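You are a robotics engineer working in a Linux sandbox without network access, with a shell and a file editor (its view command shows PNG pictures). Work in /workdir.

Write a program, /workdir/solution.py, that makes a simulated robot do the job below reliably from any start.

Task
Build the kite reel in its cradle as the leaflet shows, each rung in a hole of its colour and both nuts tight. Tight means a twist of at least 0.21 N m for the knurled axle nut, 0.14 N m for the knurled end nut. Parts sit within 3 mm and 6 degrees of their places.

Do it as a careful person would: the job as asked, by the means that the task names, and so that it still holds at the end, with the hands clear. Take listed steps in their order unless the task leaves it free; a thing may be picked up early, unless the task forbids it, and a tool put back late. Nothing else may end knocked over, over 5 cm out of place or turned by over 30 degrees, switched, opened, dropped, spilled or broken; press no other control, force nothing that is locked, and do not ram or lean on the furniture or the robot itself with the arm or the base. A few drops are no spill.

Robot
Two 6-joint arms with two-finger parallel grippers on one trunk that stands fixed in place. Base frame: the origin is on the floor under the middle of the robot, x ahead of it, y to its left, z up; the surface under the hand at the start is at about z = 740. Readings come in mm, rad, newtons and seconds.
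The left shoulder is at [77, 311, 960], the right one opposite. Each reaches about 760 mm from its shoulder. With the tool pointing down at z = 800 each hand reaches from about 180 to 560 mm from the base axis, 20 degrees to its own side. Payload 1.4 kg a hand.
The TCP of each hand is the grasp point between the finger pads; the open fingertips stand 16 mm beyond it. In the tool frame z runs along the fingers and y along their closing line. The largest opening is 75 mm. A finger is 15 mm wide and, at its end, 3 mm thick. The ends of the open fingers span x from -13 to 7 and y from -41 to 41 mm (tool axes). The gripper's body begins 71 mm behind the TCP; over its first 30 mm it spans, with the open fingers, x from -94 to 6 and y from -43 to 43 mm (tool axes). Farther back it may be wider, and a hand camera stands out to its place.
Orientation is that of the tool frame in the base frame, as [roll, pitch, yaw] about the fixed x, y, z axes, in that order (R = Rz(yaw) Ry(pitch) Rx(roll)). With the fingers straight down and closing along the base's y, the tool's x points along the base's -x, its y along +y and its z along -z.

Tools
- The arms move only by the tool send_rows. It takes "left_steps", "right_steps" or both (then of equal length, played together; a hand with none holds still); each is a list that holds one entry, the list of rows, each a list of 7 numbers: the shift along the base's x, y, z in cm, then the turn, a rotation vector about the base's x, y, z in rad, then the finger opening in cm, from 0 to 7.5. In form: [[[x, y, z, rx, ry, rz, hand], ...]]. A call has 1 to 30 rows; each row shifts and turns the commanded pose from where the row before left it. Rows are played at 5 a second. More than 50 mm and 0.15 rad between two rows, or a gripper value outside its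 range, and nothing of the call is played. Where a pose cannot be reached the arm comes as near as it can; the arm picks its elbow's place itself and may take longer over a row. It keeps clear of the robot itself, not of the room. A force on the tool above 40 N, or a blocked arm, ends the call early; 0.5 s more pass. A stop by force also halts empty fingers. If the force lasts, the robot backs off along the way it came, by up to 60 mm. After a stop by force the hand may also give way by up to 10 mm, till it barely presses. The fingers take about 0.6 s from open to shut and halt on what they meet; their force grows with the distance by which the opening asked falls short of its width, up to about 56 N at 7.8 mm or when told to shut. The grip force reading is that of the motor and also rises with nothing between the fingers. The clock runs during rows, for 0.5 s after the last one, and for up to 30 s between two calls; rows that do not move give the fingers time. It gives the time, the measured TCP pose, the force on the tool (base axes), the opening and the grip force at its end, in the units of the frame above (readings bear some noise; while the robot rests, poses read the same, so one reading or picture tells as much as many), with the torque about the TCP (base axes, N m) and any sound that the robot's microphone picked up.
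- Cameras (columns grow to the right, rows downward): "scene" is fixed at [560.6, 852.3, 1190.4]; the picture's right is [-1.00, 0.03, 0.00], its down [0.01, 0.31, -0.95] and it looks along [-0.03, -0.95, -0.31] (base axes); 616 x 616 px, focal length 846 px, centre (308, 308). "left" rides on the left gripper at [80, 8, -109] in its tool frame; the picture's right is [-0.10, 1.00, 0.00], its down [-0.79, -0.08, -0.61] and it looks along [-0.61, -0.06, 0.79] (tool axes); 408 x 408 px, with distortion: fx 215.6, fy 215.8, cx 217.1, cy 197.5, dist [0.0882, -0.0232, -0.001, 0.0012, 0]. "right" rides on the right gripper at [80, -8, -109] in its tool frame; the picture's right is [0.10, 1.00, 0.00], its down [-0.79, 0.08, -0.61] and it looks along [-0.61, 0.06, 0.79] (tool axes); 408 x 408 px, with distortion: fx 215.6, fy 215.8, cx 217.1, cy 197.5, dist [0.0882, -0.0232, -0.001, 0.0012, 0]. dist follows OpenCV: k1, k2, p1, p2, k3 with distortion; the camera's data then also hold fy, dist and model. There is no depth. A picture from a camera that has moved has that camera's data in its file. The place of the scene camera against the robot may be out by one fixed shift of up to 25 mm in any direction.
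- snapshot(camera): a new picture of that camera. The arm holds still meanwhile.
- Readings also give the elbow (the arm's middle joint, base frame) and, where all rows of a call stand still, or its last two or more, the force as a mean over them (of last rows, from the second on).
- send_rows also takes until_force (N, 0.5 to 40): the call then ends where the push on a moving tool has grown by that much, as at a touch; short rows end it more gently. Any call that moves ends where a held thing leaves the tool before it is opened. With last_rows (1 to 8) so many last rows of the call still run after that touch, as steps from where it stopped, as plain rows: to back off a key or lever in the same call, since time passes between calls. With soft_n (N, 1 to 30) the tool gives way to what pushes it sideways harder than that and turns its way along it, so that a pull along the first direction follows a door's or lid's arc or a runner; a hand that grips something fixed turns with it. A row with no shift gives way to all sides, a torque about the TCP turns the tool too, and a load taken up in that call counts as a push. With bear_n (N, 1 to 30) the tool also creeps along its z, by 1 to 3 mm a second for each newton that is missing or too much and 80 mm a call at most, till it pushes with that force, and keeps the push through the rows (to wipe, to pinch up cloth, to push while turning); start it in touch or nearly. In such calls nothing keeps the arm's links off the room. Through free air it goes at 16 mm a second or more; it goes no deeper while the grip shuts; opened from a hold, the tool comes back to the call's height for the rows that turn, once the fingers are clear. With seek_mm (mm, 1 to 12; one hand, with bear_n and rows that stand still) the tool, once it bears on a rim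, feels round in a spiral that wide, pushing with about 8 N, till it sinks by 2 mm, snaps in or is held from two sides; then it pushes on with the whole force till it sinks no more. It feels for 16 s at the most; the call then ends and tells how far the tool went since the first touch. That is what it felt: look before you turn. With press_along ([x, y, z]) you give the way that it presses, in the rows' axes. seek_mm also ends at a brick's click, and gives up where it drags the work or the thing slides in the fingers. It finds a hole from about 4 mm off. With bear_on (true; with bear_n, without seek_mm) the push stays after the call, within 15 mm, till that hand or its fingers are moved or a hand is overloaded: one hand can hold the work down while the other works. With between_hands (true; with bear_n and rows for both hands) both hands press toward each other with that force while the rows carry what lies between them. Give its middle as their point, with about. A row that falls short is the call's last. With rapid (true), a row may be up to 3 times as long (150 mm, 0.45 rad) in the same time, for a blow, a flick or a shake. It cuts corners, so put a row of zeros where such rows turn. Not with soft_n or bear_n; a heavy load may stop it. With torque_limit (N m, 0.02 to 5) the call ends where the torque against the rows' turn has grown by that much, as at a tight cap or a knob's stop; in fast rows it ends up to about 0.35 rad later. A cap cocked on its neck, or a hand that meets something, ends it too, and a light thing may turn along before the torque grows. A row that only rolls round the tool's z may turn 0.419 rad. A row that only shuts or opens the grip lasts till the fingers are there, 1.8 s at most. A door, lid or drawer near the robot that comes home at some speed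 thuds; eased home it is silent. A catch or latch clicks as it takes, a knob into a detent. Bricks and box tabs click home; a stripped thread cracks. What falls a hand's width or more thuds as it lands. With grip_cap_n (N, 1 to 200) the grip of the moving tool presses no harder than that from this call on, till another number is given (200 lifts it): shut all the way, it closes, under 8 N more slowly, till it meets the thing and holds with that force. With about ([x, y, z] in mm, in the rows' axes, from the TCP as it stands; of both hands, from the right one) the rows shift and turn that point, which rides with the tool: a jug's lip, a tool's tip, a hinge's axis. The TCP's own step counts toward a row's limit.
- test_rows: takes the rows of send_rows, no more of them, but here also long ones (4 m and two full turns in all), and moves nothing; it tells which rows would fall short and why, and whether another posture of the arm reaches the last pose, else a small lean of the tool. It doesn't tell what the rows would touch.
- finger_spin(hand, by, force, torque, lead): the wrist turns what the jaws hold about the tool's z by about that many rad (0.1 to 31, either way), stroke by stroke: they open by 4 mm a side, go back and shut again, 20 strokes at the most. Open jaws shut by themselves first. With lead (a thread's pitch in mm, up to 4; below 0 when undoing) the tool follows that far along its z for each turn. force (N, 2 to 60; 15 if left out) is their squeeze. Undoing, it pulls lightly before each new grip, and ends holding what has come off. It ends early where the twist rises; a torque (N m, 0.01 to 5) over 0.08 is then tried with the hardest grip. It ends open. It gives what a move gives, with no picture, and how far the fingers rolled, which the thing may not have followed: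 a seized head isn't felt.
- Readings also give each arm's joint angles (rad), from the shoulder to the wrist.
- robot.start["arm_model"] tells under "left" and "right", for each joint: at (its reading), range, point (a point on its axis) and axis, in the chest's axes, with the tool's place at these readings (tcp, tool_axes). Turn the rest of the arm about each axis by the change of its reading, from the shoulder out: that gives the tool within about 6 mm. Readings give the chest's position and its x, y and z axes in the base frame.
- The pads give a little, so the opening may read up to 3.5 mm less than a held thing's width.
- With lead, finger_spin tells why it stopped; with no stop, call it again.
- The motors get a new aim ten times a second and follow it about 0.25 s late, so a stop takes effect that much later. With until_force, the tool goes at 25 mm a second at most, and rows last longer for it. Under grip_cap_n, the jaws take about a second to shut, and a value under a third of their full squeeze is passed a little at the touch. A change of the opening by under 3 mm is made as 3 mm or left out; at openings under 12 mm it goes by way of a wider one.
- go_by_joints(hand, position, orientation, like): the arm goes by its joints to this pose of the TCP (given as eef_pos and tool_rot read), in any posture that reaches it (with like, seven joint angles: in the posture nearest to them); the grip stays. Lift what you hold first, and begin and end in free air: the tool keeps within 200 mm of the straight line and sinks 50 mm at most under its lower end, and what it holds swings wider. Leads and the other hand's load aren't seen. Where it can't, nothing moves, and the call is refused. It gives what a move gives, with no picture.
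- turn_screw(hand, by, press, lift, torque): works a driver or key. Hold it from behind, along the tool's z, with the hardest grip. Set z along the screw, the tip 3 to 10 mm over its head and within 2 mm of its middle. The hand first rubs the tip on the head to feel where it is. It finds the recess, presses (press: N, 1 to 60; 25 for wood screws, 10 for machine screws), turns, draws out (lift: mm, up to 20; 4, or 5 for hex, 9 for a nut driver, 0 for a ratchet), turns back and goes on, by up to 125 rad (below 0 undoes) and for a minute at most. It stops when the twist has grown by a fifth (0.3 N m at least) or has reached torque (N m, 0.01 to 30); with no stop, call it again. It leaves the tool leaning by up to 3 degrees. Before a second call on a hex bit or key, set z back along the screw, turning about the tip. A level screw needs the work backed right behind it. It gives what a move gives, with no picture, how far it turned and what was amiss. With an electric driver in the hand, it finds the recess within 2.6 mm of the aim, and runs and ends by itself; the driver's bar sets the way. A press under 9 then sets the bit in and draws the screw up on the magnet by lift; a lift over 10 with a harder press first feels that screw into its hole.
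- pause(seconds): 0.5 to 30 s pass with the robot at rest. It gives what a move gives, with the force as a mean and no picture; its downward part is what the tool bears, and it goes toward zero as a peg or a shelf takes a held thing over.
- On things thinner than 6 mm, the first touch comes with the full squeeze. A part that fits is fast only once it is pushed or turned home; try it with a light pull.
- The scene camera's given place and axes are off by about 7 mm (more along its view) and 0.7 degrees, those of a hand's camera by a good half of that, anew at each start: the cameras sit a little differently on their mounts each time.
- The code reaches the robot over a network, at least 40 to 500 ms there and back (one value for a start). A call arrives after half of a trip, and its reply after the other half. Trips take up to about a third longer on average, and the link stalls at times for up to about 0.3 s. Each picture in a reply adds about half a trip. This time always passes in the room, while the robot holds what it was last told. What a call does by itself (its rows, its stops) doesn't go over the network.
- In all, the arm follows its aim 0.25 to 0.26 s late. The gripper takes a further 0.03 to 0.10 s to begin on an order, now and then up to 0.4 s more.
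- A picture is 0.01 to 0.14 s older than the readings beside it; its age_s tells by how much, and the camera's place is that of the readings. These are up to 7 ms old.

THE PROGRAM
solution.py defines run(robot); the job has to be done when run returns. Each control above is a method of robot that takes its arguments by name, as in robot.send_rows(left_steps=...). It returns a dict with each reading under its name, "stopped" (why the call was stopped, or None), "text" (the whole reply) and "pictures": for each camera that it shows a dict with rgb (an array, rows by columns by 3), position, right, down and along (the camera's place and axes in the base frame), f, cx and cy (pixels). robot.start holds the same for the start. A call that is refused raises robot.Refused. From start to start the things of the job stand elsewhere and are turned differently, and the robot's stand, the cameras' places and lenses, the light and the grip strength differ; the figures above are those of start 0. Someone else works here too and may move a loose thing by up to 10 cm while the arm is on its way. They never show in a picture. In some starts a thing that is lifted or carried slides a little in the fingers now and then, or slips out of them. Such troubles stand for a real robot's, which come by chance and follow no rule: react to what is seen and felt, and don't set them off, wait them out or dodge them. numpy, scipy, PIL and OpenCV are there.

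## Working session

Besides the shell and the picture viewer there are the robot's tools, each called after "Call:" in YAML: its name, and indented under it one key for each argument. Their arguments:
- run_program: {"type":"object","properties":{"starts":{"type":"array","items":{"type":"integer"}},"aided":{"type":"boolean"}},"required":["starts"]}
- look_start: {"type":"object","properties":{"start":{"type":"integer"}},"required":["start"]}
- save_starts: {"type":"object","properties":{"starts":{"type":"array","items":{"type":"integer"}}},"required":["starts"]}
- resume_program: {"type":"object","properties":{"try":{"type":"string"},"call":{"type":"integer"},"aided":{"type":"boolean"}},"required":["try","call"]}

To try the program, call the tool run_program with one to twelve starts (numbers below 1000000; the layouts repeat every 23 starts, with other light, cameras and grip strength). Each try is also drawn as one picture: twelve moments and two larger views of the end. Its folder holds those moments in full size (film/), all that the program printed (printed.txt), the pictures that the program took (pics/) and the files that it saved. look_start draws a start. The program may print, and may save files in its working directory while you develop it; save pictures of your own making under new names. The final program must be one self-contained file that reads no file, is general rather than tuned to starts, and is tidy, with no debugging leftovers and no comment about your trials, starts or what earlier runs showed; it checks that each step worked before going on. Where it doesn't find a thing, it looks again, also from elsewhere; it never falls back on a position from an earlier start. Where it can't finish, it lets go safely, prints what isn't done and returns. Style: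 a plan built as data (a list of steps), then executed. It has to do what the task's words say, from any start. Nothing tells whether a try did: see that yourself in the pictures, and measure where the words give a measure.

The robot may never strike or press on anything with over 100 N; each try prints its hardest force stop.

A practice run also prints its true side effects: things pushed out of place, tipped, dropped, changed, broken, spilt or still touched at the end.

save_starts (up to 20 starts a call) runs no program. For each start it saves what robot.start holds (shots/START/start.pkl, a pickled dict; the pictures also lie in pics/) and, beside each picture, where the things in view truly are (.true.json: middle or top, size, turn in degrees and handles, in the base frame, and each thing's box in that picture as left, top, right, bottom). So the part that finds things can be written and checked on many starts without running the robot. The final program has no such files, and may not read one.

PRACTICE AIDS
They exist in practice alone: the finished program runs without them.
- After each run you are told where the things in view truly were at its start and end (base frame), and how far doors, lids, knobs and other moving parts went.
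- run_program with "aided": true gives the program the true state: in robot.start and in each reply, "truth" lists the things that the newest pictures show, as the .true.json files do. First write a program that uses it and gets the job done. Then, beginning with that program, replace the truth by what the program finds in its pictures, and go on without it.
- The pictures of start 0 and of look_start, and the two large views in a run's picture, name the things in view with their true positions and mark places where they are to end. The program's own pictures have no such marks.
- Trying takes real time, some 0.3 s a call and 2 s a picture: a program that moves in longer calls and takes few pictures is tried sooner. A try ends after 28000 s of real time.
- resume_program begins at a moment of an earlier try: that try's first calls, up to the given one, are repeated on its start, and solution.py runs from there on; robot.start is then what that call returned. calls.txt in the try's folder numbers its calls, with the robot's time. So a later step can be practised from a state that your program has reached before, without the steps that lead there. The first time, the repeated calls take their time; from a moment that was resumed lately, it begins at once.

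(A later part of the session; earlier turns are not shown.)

```bash
cd /workdir; wc -l src/*; cat src/00_head* src/10_geometry* src/25_kinds*
```

```text
    17 src/00_head.py
   151 src/10_geometry.py
   135 src/20_solids.py
    67 src/25_kinds.py
   102 src/30_vision.py
   224 src/35_fit.py
   211 src/40_find.py
   266 src/50_arm.py
   196 src/60_survey.py
   228 src/70_grips.py
   405 src/75_handling.py
   117 src/80_plan.py
    45 src/90_run.py
  2164 total
"""Builds the kite reel in its cradle."""
from contextlib import suppress
from copy import copy
from dataclasses import dataclass
from functools import partial
from itertools import chain, islice, product

import cv2
import numpy as np
from numpy import radians as rad
from numpy.linalg import norm
from scipy.optimize import least_squares
from scipy.sparse.csgraph import dijkstra
from scipy.spatial import ConvexHull
from scipy.spatial.transform import Rotation


# ----------------------------------------------------------------------------
# Frames (4x4, may be stacked) and the arm's kinematics
# ----------------------------------------------------------------------------
X, Y, Z = 0, 1, 2
SIDE = {"left": 1.0, "right": -1.0}
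UPPER_ARM, FOREARM, WRIST, ELBOW_BEND = 264.0, 252.3, 73.9, 0.24
TCP_FROM_WRIST = np.array([44.0, 0.0, 166.4])
JOINT_LOW = np.array([-2.5, -1.535, -0.205, -1.535, -1.535, -2.059])
JOINT_HIGH = np.array([2.5, 2.059, 2.814, 1.535, 1.535, 2.059])
SWING_BACKLASH = rad(0.09)


def turn(axis, angle):
    angle = np.asarray(angle, float)
    i, j = (axis + 1) % 3, (axis + 2) % 3
    m = np.zeros(angle.shape + (4, 4))
    m[..., axis, axis] = m[..., 3, 3] = 1.0
    m[..., i, i] = m[..., j, j] = np.cos(angle)
    m[..., j, i] = np.sin(angle)
    m[..., i, j] = -m[..., j, i]
    return m


def shift(*xyz):
    """A translation, given as one vector or as x, y, z."""
    v = np.asarray(xyz[0], float) if len(xyz) == 1 else np.stack(np.broadcast_arrays(*xyz), -1)
    m = np.tile(np.eye(4), v.shape[:-1] + (1, 1))
    m[..., :3, 3] = v
    return m


def nudge(six):
    """A small change of pose: three shifts and a rotation vector."""
    m = shift(six[:3])
    m[:3, :3] = cv2.Rodrigues(np.array(six[3:], float))[0]
    return m


def inverse(pose):
    return np.linalg.inv(pose)


def place(pose):
    return pose[..., :3, 3]


def carry(pose, points):
    return points @ np.swapaxes(pose[..., :3, :3], -1, -2) + pose[..., None, :3, 3]


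def rotation_between(a, b):
    return Rotation.from_matrix(b[:3, :3] @ a[:3, :3].T).as_rotvec()


def tilt_of(pose):
    return np.arccos(np.clip(pose[2, 2], -1, 1))


def yaw_of(pose):
    return np.arctan2(pose[1, 0], pose[0, 0])


def unit(v):
    return v / np.maximum(norm(v, axis=-1, keepdims=True), 1e-9)


def circle(radius, z=0.0, count=24):
    a = np.arange(count) * 2 * np.pi / count
    return np.stack([radius * np.cos(a), radius * np.sin(a), np.full(count, float(z))], 1)


def leaning(heading, tilt, roll=0.0):
    """Fingers down, then swung by tilt toward heading, the camera underneath."""
    return turn(Z, heading) @ turn(Y, np.pi - np.asarray(tilt)) @ turn(Z, roll)


def drawn(tool, back, up):
    """The tool drawn back along its fingers and raised."""
    return shift(np.array([0, 0, up]) - back * tool[..., :3, 2]) @ tool


def links(q):
    """Frames of elbow, forearm end, wrist and tool, from the arm's base."""
    q = np.moveaxis(np.asarray(q, float), -1, 0)
    elbow = turn(Z, q[0]) @ shift(20, 0, 0) @ turn(Y, q[1]) @ shift(0, 0, UPPER_ARM)
    forearm = elbow @ turn(Y, q[2]) @ shift(0, 0, FOREARM)
    wrist = forearm @ turn(Y, q[3] + ELBOW_BEND) @ shift(0, 0, WRIST)
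    return elbow, forearm, wrist, wrist @ turn(X, q[4]) @ turn(Z, q[5]) @ shift(TCP_FROM_WRIST)


def joints(tool):
    """Joint angles for tool poses given from the arm's base, and the reach to spare."""
    w = place(tool @ shift(-TCP_FROM_WRIST))
    swing = np.arctan2(w[..., 1], w[..., 0])
    m = turn(Z, -swing) @ tool
    pitch = np.arctan2(m[..., 0, 2], m[..., 2, 2]) % (2 * np.pi)
    out = np.hypot(w[..., 0], w[..., 1]) - 20 - WRIST * np.sin(pitch)
    up = w[..., 2] - WRIST * np.cos(pitch)
    far = np.hypot(out, up)
    bend = np.arccos(np.clip((far**2 - UPPER_ARM**2 - FOREARM**2) / (2 * UPPER_ARM * FOREARM), -1, 1))
    lean = np.arctan2(out, up) - np.arctan2(FOREARM * np.sin(bend), UPPER_ARM + FOREARM * np.cos(bend))
    q = [swing, lean, bend, pitch - lean - bend - ELBOW_BEND,
         -np.arcsin(np.clip(m[..., 1, 2], -1, 1)), np.arctan2(m[..., 1, 0], m[..., 1, 1])]
    return np.stack(q, -1), UPPER_ARM + FOREARM - far


class ArmModel:
    """How the readings of one arm relate to where its tool and camera truly are."""

    # Joint zeros, base shift, camera mount and how much the joints sag.
    EXPECTED = np.r_[rad([0, -0.45, -0.3, 0.5, 0, 0]), np.zeros(9), rad(1)]
    SPREAD = np.r_[rad([1, 0.5, 0.5, 3.5, 2.5, 3.5]), [20, 10, 5], [3, 3, 6], rad([0.35] * 3), rad(0.25)]

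    def __init__(self, hand):
        self.read_base = shift(60, 300 * SIDE[hand], 960)
        self.read_mount = np.eye(4)
        self.wood = USUAL_WOOD
        self.set(self.EXPECTED)

    def set(self, errors):
        self.errors = errors
        self.base = shift(errors[6:9]) @ self.read_base
        self.mount = self.read_mount @ nudge(errors[9:15])

    def joint_error(self, q):
        _, lean, bend, nod, wag, roll = np.moveaxis(q, -1, 0)
        out, down = np.sin(lean + bend + nod + ELBOW_BEND), np.cos(lean + bend + nod + ELBOW_BEND)
        sag = [0 * lean,
               0.44 * np.sin(lean) + 0.27 * np.sin(lean + bend) + 0.09 * out * np.cos(wag),
               0.18 * np.sin(lean + bend) + 0.21 * out * np.cos(wag),
               0.23 * out * np.cos(wag) + 0.50 * down * np.cos(roll),
               0.18 * down * np.sin(wag) - 0.39 * down * np.sin(roll),
               0.57 * down * np.sin(wag) * np.cos(roll) - 0.22 * out * np.sin(roll)]
        return self.errors[:6] + self.errors[15] * np.stack(sag, -1)

    def true_joints(self, read_tool):
        q = joints(inverse(self.read_base) @ read_tool)[0]
        return q + self.joint_error(q)

    def read_tool(self, q):
        return self.read_base @ links(q - self.joint_error(q - self.errors[:6]))[3]

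    def tool(self, q):
        return self.base @ links(q)[3]

    def solve(self, tool, spare=2.0):
        """True joint angles for tool poses, and whether the arm can take them."""
        q, reach = joints(inverse(self.base) @ tool)
        read = q - self.errors[:6]
        inside = (read > JOINT_LOW + 0.05) & (read < JOINT_HIGH - 0.05)
        return q, inside.all(-1) & (reach > spare)


@dataclass(eq=False)
class Kind:
    """A kind of part, about its middle, and the ways to grip it, the liked ones first.

    Tilts are the fingers' angle to the part's axis, bites how far they reach down from its top,
    and leads how far the axis lies ahead of the TCP."""
    name: str
    drums: list
    width: float
    height: float
    rests: tuple
    squeeze: float
    tilts: tuple
    bites: tuple
    leads: tuple
    turns: int = 72
    reversible: bool = True

    def __post_init__(self):
        self.radius = max(drum.radius for drum in self.drums)
        self.paint, self.thin = self.drums[0].paint, self.height < 6
        self.skin = np.vstack([drum.skin() for drum in self.drums if drum.solid])


def bore(radius, z, centre=(0.0, 0.0, 0.0)):
    return Drum(radius, z, z, "dark", centre)


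def rung(colour):
    drums = [Drum(6.9, -24.3, 24.3, colour), Drum(3.9, 24.3, 33, "pale"), Drum(3.9, -33, -24.3, "pale")]
    return Kind(colour + " rung", drums, 13.5, 67, (8,), 42, (58, 52, 64, 70), (29,), (2, 7, 11.5))


def washer(name, drums, height, squeeze):
    return Kind(name, drums, 2 * drums[0].radius, height, (15, 8, 0), squeeze, (52, 56, 46, 60), (8, 5.5, height - 2), (7,))


RUNGS = {colour: rung(colour) for colour in ("red", "green")}
HUB = Kind("hub tube", [Drum(10.8, -24.6, 24.6, "pale")], 21.5, 50, (0, 8), 20, (59, 63, 67, 71), (29, 21, 14), (3, 7, 11))
CHEEK = Kind("top cheek", [Drum(15.4, -2, 11.3, "blue"), Drum(75, -11.5, -2, None), Drum(70.3, -2, -2, "blue"),
                           *(bore(3.9, -2, hole) for hole in HOLES)],
             30.5, 23, (0,), 50, (56, 53, 59, 61), (9, 6.5), (6,), turns=8, reversible=False)
STEEL = washer("steel washer", [Drum(13.8, -1.3, 1.3, "steel"), bore(3.9, 1.3)], 4, 20)
NYLON = washer("nylon washer", [Drum(10.7, -1.7, 1.7, "nylon"), bore(3.1, 1.7), bore(3.1, -1.7)], 4, 16)
GUARD = washer("finger guard", [Drum(25.7, -2.3, 2.3, "yellow")], 5, 20)
SLEEVE = Kind("rubber sleeve", [Drum(13.6, -34.5, 34.5, "black")], 26.5, 70, (0, 8), 15,
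              (60, 65, 70, 75), (45, 32, 21, 14), (4, 8, 12))
AXLE_NUT = Kind("axle nut", [Drum(14.6, -4.5, 6.2, "brass"), Drum(8.5, -7, -4.5, None), bore(4, 6.2)], 29, 14, (0, 8), 28,
                (52, 55, 46, 58), (10, 7.5, 5), (7,))
END_NUT = Kind("end nut", [Drum(13.5, -9, 7, "red")], 26.5, 19, (0, 8), 22, (52, 55, 46, 58), (15, 12, 9.5), (7,), reversible=False)
KIT = {CHEEK: 1, GUARD: 1, SLEEVE: 1, RUNGS["red"]: 4, RUNGS["green"]: 4, AXLE_NUT: 1, END_NUT: 1, HUB: 1, NYLON: 1, STEEL: 1}


@dataclass(eq=False)
class Part:
    """One part of the kit and where it was last seen."""
    kind: Kind
    pose: np.ndarray
    fitted: bool = False

    def solids(self, pose=None):
        return [drum.solid.at(self.pose if pose is None else pose) for drum in self.kind.drums if drum.solid]

    def points(self):
        return carry(self.pose, self.kind.skin)
```

```bash
cd /workdir; cat src/50_arm*
```

```text
# ----------------------------------------------------------------------------
# Moving an arm
# ----------------------------------------------------------------------------
class Trouble(Exception):
    """A step did not go as it should."""


class Lost(Trouble):
    """A part is not where it was taken to be."""


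class Stopped(Trouble):
    """The robot ended a move early."""


LINK_RADIUS = 42.0
ROOMY = 30.0
NOWHERE = np.empty((0, 6))
RANDOM = np.random.default_rng(0)


def line(first, last, step):
    """Poses along the straight way between two, the first left out."""
    swing = rotation_between(first, last)
    count = int(np.ceil(max(norm(place(last) - place(first)), 200 * norm(swing), 1e-6) / step))
    share = np.arange(1, count + 1)[:, None] / count
    poses = shift(place(first) + share * (place(last) - place(first)))
    poses[:, :3, :3] = Rotation.from_rotvec(share * swing).as_matrix() @ first[:3, :3]
    return poses


class Arm:
    """One arm, in true coordinates. What it carries is its load, at the pose grasp in the tool frame."""

    def __init__(self, robot, hand):
        self.robot, self.hand, self.model = robot, hand, ArmModel(hand)
        self.load, self.grasp = None, None
        self.slack = np.zeros(6)
        self.note(robot.start)
        self.sync()
        self.opening = min(self.gap, 75.0)
        self.model.read_mount = inverse(self.read) @ camera_pose(robot.start["pictures"][hand])
        self.model.set(self.model.errors)

    def note(self, reply):
        self.read = shift(reply[self.hand + "_eef_pos"])
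        self.read[:3, :3] = Rotation.from_euler("xyz", reply[self.hand + "_tool_rot"]).as_matrix()
        self.gap, self.squeeze = reply[self.hand + "_finger_gap"], reply[self.hand + "_finger_force"]
        self.moment = np.array(reply[self.hand + "_moment"], float)

    @property
    def q(self):
        return self.model.true_joints(self.read) + self.slack

    @property
    def tool(self):
        return self.model.tool(self.q)

    @property
    def aimed(self):
        return self.model.tool(self.aim)

    def sync(self):
        """Takes the aim to be where the tool is; only right while it presses on nothing."""
        self.aim, self.read_aim = self.q, self.read

    def bearing(self, points):
        away = np.asarray(points)[..., :2] - place(self.model.base)[:2]
        return np.arctan2(away[..., 1], away[..., 0])

    def posture(self, swing, reach, height, tilt):
        """Joint angles with the tool in line with the arm, from the arm's base."""
        return joints(turn(Z, swing) @ shift(reach, 0, height) @ leaning(0, tilt))[0]

    def solids(self, gap=None):
        carried = self.load.solids(self.grasp) if self.load else []
        return hand_solids(self.hand, self.gap if gap is None else gap) + carried

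    def bones(self, q):
        """Shoulder, elbow, forearm end and wrist."""
        frames = [self.model.base @ frame for frame in links(q)[:3]]
        return np.stack([0 * place(frames[0]) + place(self.model.base)] + [place(frame) for frame in frames], -2)

    def points(self, q=None):
        """The arm as an obstacle to the other one."""
        q = self.q if q is None else q
        bones = self.bones(q)
        spine = np.vstack([np.linspace(a, b, 8) for a, b in zip(bones, bones[1:])])
        skin = (spine[:, None] + LINK_RADIUS * np.r_[np.eye(3), -np.eye(3)]).reshape(-1, 3)
        corners = [(solid.corners[:, None] + solid.corners).reshape(-1, 3) / 2 for solid in self.solids()]
        return np.vstack([skin, carry(self.model.tool(q), np.unique(np.vstack(corners).round(-1), axis=0))])

    def clearance(self, q, cloud, solids=None):
        """For each set of joint angles, the least room between the arm and the cloud or the bench."""
        solids = self.solids() if solids is None else solids
        q = np.atleast_2d(q)
        if len(q) > 200:
            return np.concatenate([self.clearance(part, cloud, solids) for part in np.array_split(q, 2)])
        tool = self.model.tool(q)
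        corners = np.vstack([solid.corners for solid in solids])
        world = carry(tool, corners)
        room = np.minimum(world[..., 2].min(-1) - BENCH, ROOMY)
        near = cloud[((cloud > world.min((0, 1)) - ROOMY) & (cloud < world.max((0, 1)) + ROOMY)).all(-1)]
        local = carry(inverse(tool), near)
        pose, point = np.nonzero(((local > corners.min(0) - ROOMY) & (local < corners.max(0) + ROOMY)).all(-1))
        local = local[pose, point]
        for solid in solids:
            np.minimum.at(room, pose, solid.distance(local))
        tall = cloud[cloud[:, 2] > BENCH + 75][::2]
        bones = self.bones(q)
        for a, b in zip(bones.swapaxes(0, 1)[1:], bones.swapaxes(0, 1)[2:]) if len(tall) else ():
            away, along = tall - a[:, None], (b - a)[:, None]
            share = np.clip((away * along).sum(-1, keepdims=True) / (along**2).sum(-1, keepdims=True), 0, 1)
            room = np.minimum(room, norm(away - share * along, axis=-1).min(-1) - LINK_RADIUS)
        return room

    def play(self, q, openings=None, hold=0, **options):
        """Sends the arm through these joint angles, from where it was last aimed."""
        q = np.reshape(q, (-1, 6))
        motor, swing, slack = q.copy(), self.aim[0], self.aim[0] - self.model.true_joints(self.read_aim)[0]
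        for row in motor:
            if abs(row[0] - swing) > 0.3 * SWING_BACKLASH:
                swing, slack = row[0], -SWING_BACKLASH * np.sign(row[0] - swing)
            row[0] -= slack
        reads = [self.read_aim, *self.model.read_tool(motor)]
        rows = []
        for a, b, opening in zip(reads, reads[1:], openings or [self.opening] * len(q)):
            step = np.r_[(place(b) - place(a)) / 10, rotation_between(a, b)]
            count = int(max(norm(step[:3]) / 4.5, norm(step[3:]) / 0.14)) + 1
            self.opening = opening
            rows += [np.r_[step / count, opening / 10].tolist()] * count
        rows += [[0.0] * 6 + [self.opening / 10]] * hold
        swing, before = self.q[0], self.q[0] - self.slack[0]
        for first in range(0, len(rows), 30):
            reply = self.robot.send_rows(**{self.hand + "_steps": [rows[first:first + 30]]}, **options)
            self.note(reply)
            stopped = reply["stopped"] or ("held back by its reach or by the other arm" if "out of reach" in reply["text"] else "")
            if stopped:
                break
        after = self.q[0] - self.slack[0]
        for angle in [a for a in motor[:, 0] if min(abs(a - before), abs(a - after)) > 2 * SWING_BACKLASH] + [after]:
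            swing = np.clip(swing, angle - SWING_BACKLASH, angle + SWING_BACKLASH)
        self.slack = np.r_[swing - after, np.zeros(5)]
        self.aim, self.read_aim = q[-1] if len(q) else self.aim, reads[-1]
        if stopped:
            self.sync()
        if self.load and (self.gap < 0.5 * self.load.kind.width or "left the tool" in stopped):
            kind, self.load = self.load.kind, None
            self.set_fingers(min(kind.width + 12, 75))
            raise Lost(f"the {kind.name} slipped out of the fingers")
        if stopped:
            raise Stopped(f"the {self.hand} arm was {stopped.split(';')[0]}")

    def feel_for_hole(self):
        """Has the robot search round with the load, which bears on a rim, and push it in.

        Only a stop brings the robot's aim back to the tool, so a search that ends without one is followed by a touch."""
        with suppress(Stopped):
            self.play(NOWHERE, hold=3, bear_n=5, seek_mm=4, press_along=[0, 0, -1])
            for _ in range(2):
                self.sync()
                self.play(self.model.solve(line(self.aimed, drawn(self.aimed, 0, -7.5), 2.5))[0], until_force=0.5)
        self.sync()

    def set_fingers(self, opening, **options):
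        if opening != self.opening or options:
            self.opening = float(opening)
            self.play(NOWHERE, hold=1, **options)

    def slide(self, tool, step=12.0, hold=0):
        """A straight move of the aim."""
        q, possible = self.model.solve(line(self.aimed, tool, step), spare=-3.0)
        if not possible[-1]:
            raise Trouble(f"the {self.hand} arm cannot reach that far")
        self.play(q, hold=hold)

    def settle(self, tool, step=12.0, within=1.0, tries=3):
        """A straight move through free air that ends where the tool is measured to be there."""
        for _ in range(tries):
            self.sync()
            self.slide(tool, step, hold=1)
            if norm((place(self.tool) - place(tool)) * [1, 1, 0.7]) < within:
                break
        self.sync()

    def retreats(self, q):
        """Postures beside, behind and above q, with the tool turned alike."""
        aside = np.vstack([circle(50, count=6), np.outer([0, -120, -230], [1, 0, 0])]) @ turn(Z, q[0])[:3, :3].T
        tools = shift(np.vstack([aside + [0, 0, up] for up in (25, 80, 160, 250)])) @ self.model.tool(q)
        vias, possible = self.model.solve(tools)
        return vias[possible & (place(tools)[:, 2] < BENCH + 380)]

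    def between(self, a, b, step):
        """Joint angles from a to b, easing in and out."""
        length = max(norm(place(self.model.tool(a)) - place(self.model.tool(b))), 260 * np.abs(b - a).max())
        share = np.linspace(0, 1, int(1.4 * length / step) + 3)[1:, None]
        return a + (b - a) * share**2 * (3 - 2 * share)

    def route(self, goal, cloud, margin):
        """The shortest chain of postures to the goal that keeps the margin, or None."""
        ends = np.array([self.q, goal])
        vias = np.vstack([self.retreats(q) for q in ends] + [self.posture(q[0], 300, 90, 1.0)[None] for q in ends])
        nodes = np.vstack([ends, vias[self.clearance(vias, cloud) > 0.6 * margin]])
        spots, spare = place(self.model.tool(nodes)), self.clearance(ends, cloud)
        cost = 80 + norm(spots[:, None] - spots, axis=-1) + 120 * norm(nodes[:, None] - nodes, axis=-1)
        checked = set()
        while True:
            total, before = dijkstra(cost, indices=1, return_predecessors=True)
            if np.isinf(total[0]):
                return None
            way = [0]
            while way[-1] != 1:
                way.append(before[way[-1]])
            fresh = [pair for pair in zip(way, way[1:]) if pair not in checked]
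            if not fresh:
                return nodes[way]
            i, j = fresh[0]
            q = self.between(nodes[i], nodes[j], 16)
            gone = norm(place(self.model.tool(q))[:, None] - spots[:2], axis=-1)
            if np.any(self.clearance(q, cloud) < np.minimum(margin, (spare - 1.5 + 0.15 * gone).min(-1))):
                cost[i, j] = cost[j, i] = np.inf
            checked |= {(i, j), (j, i)}

    def back_out(self, cloud):
        """Draws the hand back or up, whichever way leaves it the most room."""
        self.sync()
        ways = [[drawn(self.tool, share * back, share * up) for share in np.linspace(0.2, 1, 5)] for back, up in ((55, 8), (35, 35), (0, 50))]
        q, possible = self.model.solve(np.array(ways), spare=-3.0)
        if possible.all(1).any():
            self.play(max(q[possible.all(1)], key=lambda way: self.clearance(way, cloud).sum()), hold=1)

    def travel(self, goal, cloud, margin=20.0):
        way = self.route(goal, cloud, margin)
        way = self.route(goal, cloud, margin / 2.5) if way is None else way
        if way is None and self.clearance(self.q, cloud)[0] < margin / 2.5:
            self.back_out(cloud)
            way = self.route(goal, cloud, margin / 2.5)
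        if way is None:
            raise Trouble(f"the {self.hand} arm has no clear way")
        self.sync()
        step = 32.0 if self.load else 44.0
        self.play(np.vstack([self.between(a, b, step) for a, b in zip(way, way[1:])]), hold=2)
        self.sync()
        if norm(place(self.tool) - place(self.model.tool(goal))) > 20:
            raise Stopped(f"the {self.hand} arm did not arrive")

    def look(self):
        picture = self.robot.snapshot(camera=self.hand)["pictures"][self.hand]
        return View(picture, self.model, self.hand, self.gap, self.slack)

    def viewpoints(self, points, distance, elevation, azimuth, roll=0.0, count=3000):
        """Joint angles from which the camera sees all the points. Each range is (low, high)."""
        distance, elevation, azimuth, sway, dip, roll = (
            RANDOM.uniform(*span, count) for span in (distance, elevation, azimuth, (-0.7, 0.7), (0, 0.65), (-roll, roll)))
        ray = np.stack([np.cos(elevation) * np.cos(azimuth), np.cos(elevation) * np.sin(azimuth), -np.sin(elevation)], -1)
        tools = leaning(azimuth + sway, CAMERA_SQUINT + dip - elevation, roll)
        tools[:, :3, 3] = points.mean(0) - distance[:, None] * ray - place(tools @ self.model.mount)
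        q, possible = self.model.solve(tools, spare=5.0)
        q, tools = q[possible], tools[possible]
        ahead = carry(inverse(tools @ self.model.mount), points)
        seen = (np.abs(ahead[..., :2]) < 0.72 * ahead[..., 2:]).all(-1)
        for solid in self.solids()[:3] + self.solids()[6:]:
            seen &= ~solid.hides(carry(inverse(tools), points), place(self.model.mount), 4.0)
        return q[seen.all(-1)]
```

```bash
cd /workdir; cat src/70_grips*
```

```text
# ----------------------------------------------------------------------------
# Choosing grips
# ----------------------------------------------------------------------------
LEAST_ROOM = 1.8
HEADINGS = turn(Z, rad(np.arange(0, 360, 5)))
HOVER = (30, 33)
RETREAT = (55, 8)
STROKE_STEP = rad(7.5)


@dataclass
class Seat:
    """Where a part is to rest, the heights over that at which it may catch, and the marks of the reel to steer by."""
    pose: np.ndarray
    snags: list
    marks: list

    @property
    def rise(self):
        return self.snags[0]


@dataclass
class Choice:
    """A way to take a part: with which arm, the tool's pose in the part's frame, and how wide to open."""
    cost: float
    arm: Arm
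    part: Part
    grip: np.ndarray
    opening: float


def grip_pose(kind, tilt, bite, lead):
    tool = leaning(0, rad(tilt))
    return shift(-lead, 0, kind.height / 2 - bite - carry(tool, FINGER.corners)[:, 2].min()) @ tool


def grips(kind, tilts, bites, leads):
    """Grips in the kind's own frame, each with a cost for being less liked, the cheapest first."""
    ranked = [(i + 3 * j + k, grip_pose(kind, tilt, bite, lead))
              for (i, tilt), (j, bite), (k, lead) in product(enumerate(tilts), enumerate(bites), enumerate(leads))]
    return sorted(ranked, key=lambda entry: entry[0])


def release_height(kind, grip):
    """How far above its seat a part is let go, so that the fingers stay clear of what it will rest on."""
    return max(0.0, 0.5 - kind.height / 2 - carry(grip, FINGER.corners)[:, 2].min())


def way_in(tools):
    """The poses that a hand passes to take a part and lift it."""
    return np.stack([drawn(tools, *way) for way in ((0, 0), (0, 6), (12, 16), HOVER, (0, 30))], -3)


def way_down(tools, rise):
    """The poses that a hand passes to lower a part and leave it."""
    heights = np.linspace(0, rise + 10, int(rise / 35) + 3)
    return np.stack([drawn(tools, 0, up) for up in heights] + [drawn(tools, *RETREAT)], -3)


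def strain(arm, ways, cloud, opening, with_load=False):
    """For each way through tool poses, how tight, awkward and stretched it is; infinite where the arm can't follow it."""
    q, possible = arm.model.solve(ways)
    able, cost = possible.all(-1), np.full(len(ways), np.inf)
    solids = arm.solids() if with_load else hand_solids(arm.hand, opening)
    if able.any():
        able[able] = arm.clearance(q[able, 0], cloud, solids) > LEAST_ROOM
    if able.any():
        q = q[able]
        room = arm.clearance(q.reshape(-1, 6), cloud, solids).reshape(q.shape[:2])
        tight = np.where(room > LEAST_ROOM, np.maximum(12 - room, 0) ** 2 / 12, np.inf).mean(1)
        cost[able] = tight + 2 * (q[..., 4] ** 2).max(1) + 0.45 / q[..., 2].min(1) ** 2
    return cost


def seating_costs(arm, kind, grip, seat, cloud):
    """The tool's pose on letting go and its strain, for each heading."""
    tools = drawn(seat.pose @ HEADINGS @ grip, 0, release_height(kind, grip))
    return tools, strain(arm, way_down(tools, seat.rise), cloud, kind.width + 12)


def blindness(arm, tools, part, screens):
    """A cost for each tool pose from which other parts hide this one from the hand's camera."""
    eyes = place(np.stack([tools, drawn(tools, *HOVER)]) @ arm.model.mount).reshape(-1, 3)
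    near = [solid for solid in screens if solid.distance(place(part.pose)) < 170]
    hidden = np.any([solid.hides(eyes, place(part.pose), 2.0) for solid in near] + [np.zeros(len(eyes), bool)], 0)
    return 4 * hidden.reshape(2, -1).sum(0)


def choose(shop, parts, seat=None, ranked=None, arms=None):
    """The easiest way to take one of the parts to the seat, or without a seat just to lift it; None if there is none."""
    kind, arms, best, lowest_cost = parts[0].kind, arms or shop.arms, None, np.inf
    if ranked is None:
        ranked = grips(kind, kind.tilts, kind.bites, kind.leads)
        ranked += [] if seat else grips(kind, (35, 20, 5), kind.bites[:2], (4,)) + grips(kind, (72, 77, 82), (10,), (12,))
    clouds = {(arm, part): shop.cloud(arm, part) for arm in arms for part in parts}
    screens = {part: shop.screens(part) for part in parts}
    for (rank, grip), arm in product(ranked, arms):
        onward = None if seat else 0.0
        for part, (narrow, spare) in product(parts, enumerate((18, 10))):
            for flip in (0, np.pi) if kind.reversible and tilt_of(part.pose) > 1 else (0,):
                if rank + 2 * narrow + (2 if onward is None else np.min(onward)) > lowest_cost:
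                    continue
                options = turn(X, flip) @ HEADINGS @ grip
                cost = rank + 2 * narrow + strain(arm, way_in(part.pose @ options), clouds[arm, part], kind.width + spare)
                if cost.min() >= lowest_cost:
                    continue
                if onward is None:
                    onward = seating_costs(arm, kind, grip, seat, clouds[arm, part])[1]
                    onward = np.tile(onward.reshape(kind.turns, -1).min(0), kind.turns)
                cost += onward + blindness(arm, part.pose @ options, part, screens[part])
                if cost.min() < lowest_cost:
                    lowest_cost = cost.min()
                    best = Choice(lowest_cost, arm, part, options[cost.argmin()], kind.width + spare)
    return best


def handy(shop, kind, seat, pose):
    """Whether a part of that kind could be taken to the seat if it lay at that pose."""
    part, later = Part(kind, pose), copy(shop)
    later.parts = [other for other in shop.parts if other.fitted or other.kind is not kind] + [part]
    return choose(later, [part], seat) is not None


def choose_strokes(shop, nut, travel):
    """The arm and its poses in the nut's frame for turning it clockwise, from the start of a stroke to its end."""
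    best, headings = (np.inf, None, None), turn(Z, STROKE_STEP * np.arange(48))
    for arm, (rank, tilt) in product(shop.arms, enumerate((68, 62, 56))):
        options = headings @ grip_pose(nut.kind, tilt, nut.kind.bites[0] + 1, 4.5)
        tools = nut.pose @ options
        ways = np.stack([tools, drawn(tools, 0, -travel), drawn(tools, *HOVER)], -3)
        cost = strain(arm, ways, shop.cloud(arm, nut), nut.kind.width + 12)
        for count in range(6, 15, 2):
            strokes = (np.arange(len(tools))[:, None] - np.arange(count + 1)) % len(tools)
            total = cost[strokes].max(1) + 0.7 * rank + 90 / count
            if total.min() < best[0]:
                best = (total.min(), arm, options[strokes[total.argmin()]])
    return best[1:]


@dataclass
class Drag:
    """A way to pull a flat part along: the tool's poses and how far the part goes."""
    arm: Arm
    part: Part
    tools: np.ndarray
    pull: np.ndarray


def touching(arm, spot, ahead):
    """Tool poses with the shut fingertips on the spot, or the foot of the load, which must not lean far ahead."""
    spans = ((-40, 40), (55, 90), (-50, 50)) if arm.load else ((-60, 60), (40, 70), (-105, 105))
    sway, tilt, roll = (rad(RANDOM.uniform(*span, 6000)) for span in spans)
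    tools = leaning(arm.bearing(spot) + sway, tilt, roll)
    if not arm.load:
        tips = carry(tools, np.vstack([finger.corners[:6] for finger in hand_solids(arm.hand, 0)[:2]]))
        return shift(spot - tips[np.arange(len(tips)), tips[..., 2].argmin(1)]) @ tools
    held = tools @ arm.grasp
    slope = held[:, :3, 2] / held[:, 2:3, 2]
    sunk = held[:, 2, 3] - carry(held, np.vstack([solid.corners for solid in arm.load.solids(np.eye(4))]))[..., 2].min(1)
    feet = place(held) - slope * (sunk[:, None] - 6) - [0, 0, 6]
    return (shift(spot - feet) @ tools)[(slope @ ahead < 0.47) & (norm(slope, axis=1) < 1.4)]


def pulling(arm, spot, pull, cloud):
    """The easiest tool poses that take the tip from the spot along the pull, or None. The hand may rear up on the way."""
    def cost_of(ways):
        lean = 1 - np.abs((ways[:, 1] @ arm.grasp)[:, 2, 2]) if arm.load else 0
        return strain(arm, ways, cloud, 0, with_load=bool(arm.load)) + 40 * lean

    tools = touching(arm, spot, unit(pull * [1, 1, 0]))
    cost = cost_of(np.stack([tools, drawn(tools, 0, 20 if arm.load else 8), drawn(tools, *HOVER)], -3))
    tools = tools[np.argsort(cost)[:min(40, np.isfinite(cost).sum())]]
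    share, facing = np.linspace(0, 1, 8), turn(Z, arm.bearing(spot))
    swings = facing @ turn(Y, np.outer(rad([0, 10, 20]), share)) @ inverse(facing)
    moves = shift(spot + np.outer(share, pull * [1, 1, 0])) @ swings @ shift(-spot)
    ways = (moves[:, None] @ tools[:, None]).reshape(-1, len(share), 4, 4)
    cost = cost_of(np.concatenate([drawn(ways[:, -1:], 0, pull[2]), ways, drawn(ways[:, -1:], 0, 25)], 1))
    return shift(0, 0, share * pull[2]) @ ways[cost.argmin()] if np.isfinite(cost).any() else None


def pulling_spots(arm, part, ahead):
    """Where a load is put behind a part. Fingertips press behind its middle, so that it tips late at an edge."""
    kind, middle = part.kind, place(part.pose)
    if arm.load:
        return [middle + [0, 0, 4.5 - kind.height / 2] - (kind.radius + arm.load.kind.radius + 6) * ahead]
    return middle + [0, 0, kind.drums[0].high] - kind.radius * np.outer([0.55, 0.3, 0.05], ahead)


def choose_drag(shop, part, arms, will_do):
    """A way to pull a flat part to a bare spot that will do, or None."""
    kind, middle = part.kind, place(part.pose)
    pulls = GRID[::3, ::3].reshape(-1, 3) + [0, 0, kind.height / 2 - 8] - middle
    spare = shop.bench.room(shop.standing(part))[::3, ::3].ravel() - kind.radius
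    usable = (spare > 3) & (norm(pulls, axis=1) > 30) & (norm(pulls, axis=1) < 150)
    pulls, cramped = pulls[usable], np.maximum(25 - spare[usable], 0)
    raised = shop.bench.cradle | (shop.bench.ours > 0) & (bed_of(part) == BENCH)
    in_the_way = np.vstack([other.points() for other in shop.standing(part)] + [GRID[raised]])
    in_the_way = in_the_way[in_the_way[:, 2] < middle[2] + kind.height] - middle
    for arm in sorted(arms, key=lambda arm: norm(middle - place(arm.model.base))):
        cloud, out = shop.cloud(arm, part), norm((middle + pulls - place(arm.model.base))[:, :2], axis=1)
        remote = np.where(out < 710, norm(pulls, axis=1) + 2 * cramped + 3 * np.maximum(out - 650, 0), np.inf)
        while np.isfinite(remote).any():
            pull = pulls[remote.argmin()]
            remote[norm(pulls - pull, axis=1) < 20] = np.inf
            if norm((in_the_way - np.linspace(0.2, 1, 9)[:, None, None] * pull)[..., :2], axis=-1).min() < kind.radius:
                continue
            ways = (pulling(arm, spot, pull, cloud) for spot in pulling_spots(arm, part, unit(pull * [1, 1, 0])))
            tools = next((tools for tools in ways if tools is not None), None)
            if tools is not None and will_do(shift(middle + pull)):
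                return Drag(arm, part, tools, pull)
    return None


def choose_rake(shop, part, will_do):
    """A way for the nearest arm to take a long part by its end and pull a flat one with it, or None."""
    arm = shop.nearest(place(part.pose))
    for tilts, kind in product(((53, 58, 63), (35, 42)), (SLEEVE, *RUNGS.values())):
        choice = shop.loose(kind) and choose(shop, shop.loose(kind), None, grips(kind, tilts, (14, 18), (11, 7)), [arm])
        if choice:
            later, holding = copy(shop), copy(arm)
            holding.load, holding.grasp, holding.gap = choice.part, inverse(choice.grip), kind.width
            later.arms = [holding, shop.other(arm)]
            if choose_drag(later, part, [holding], will_do):
                return choice
    return None
```

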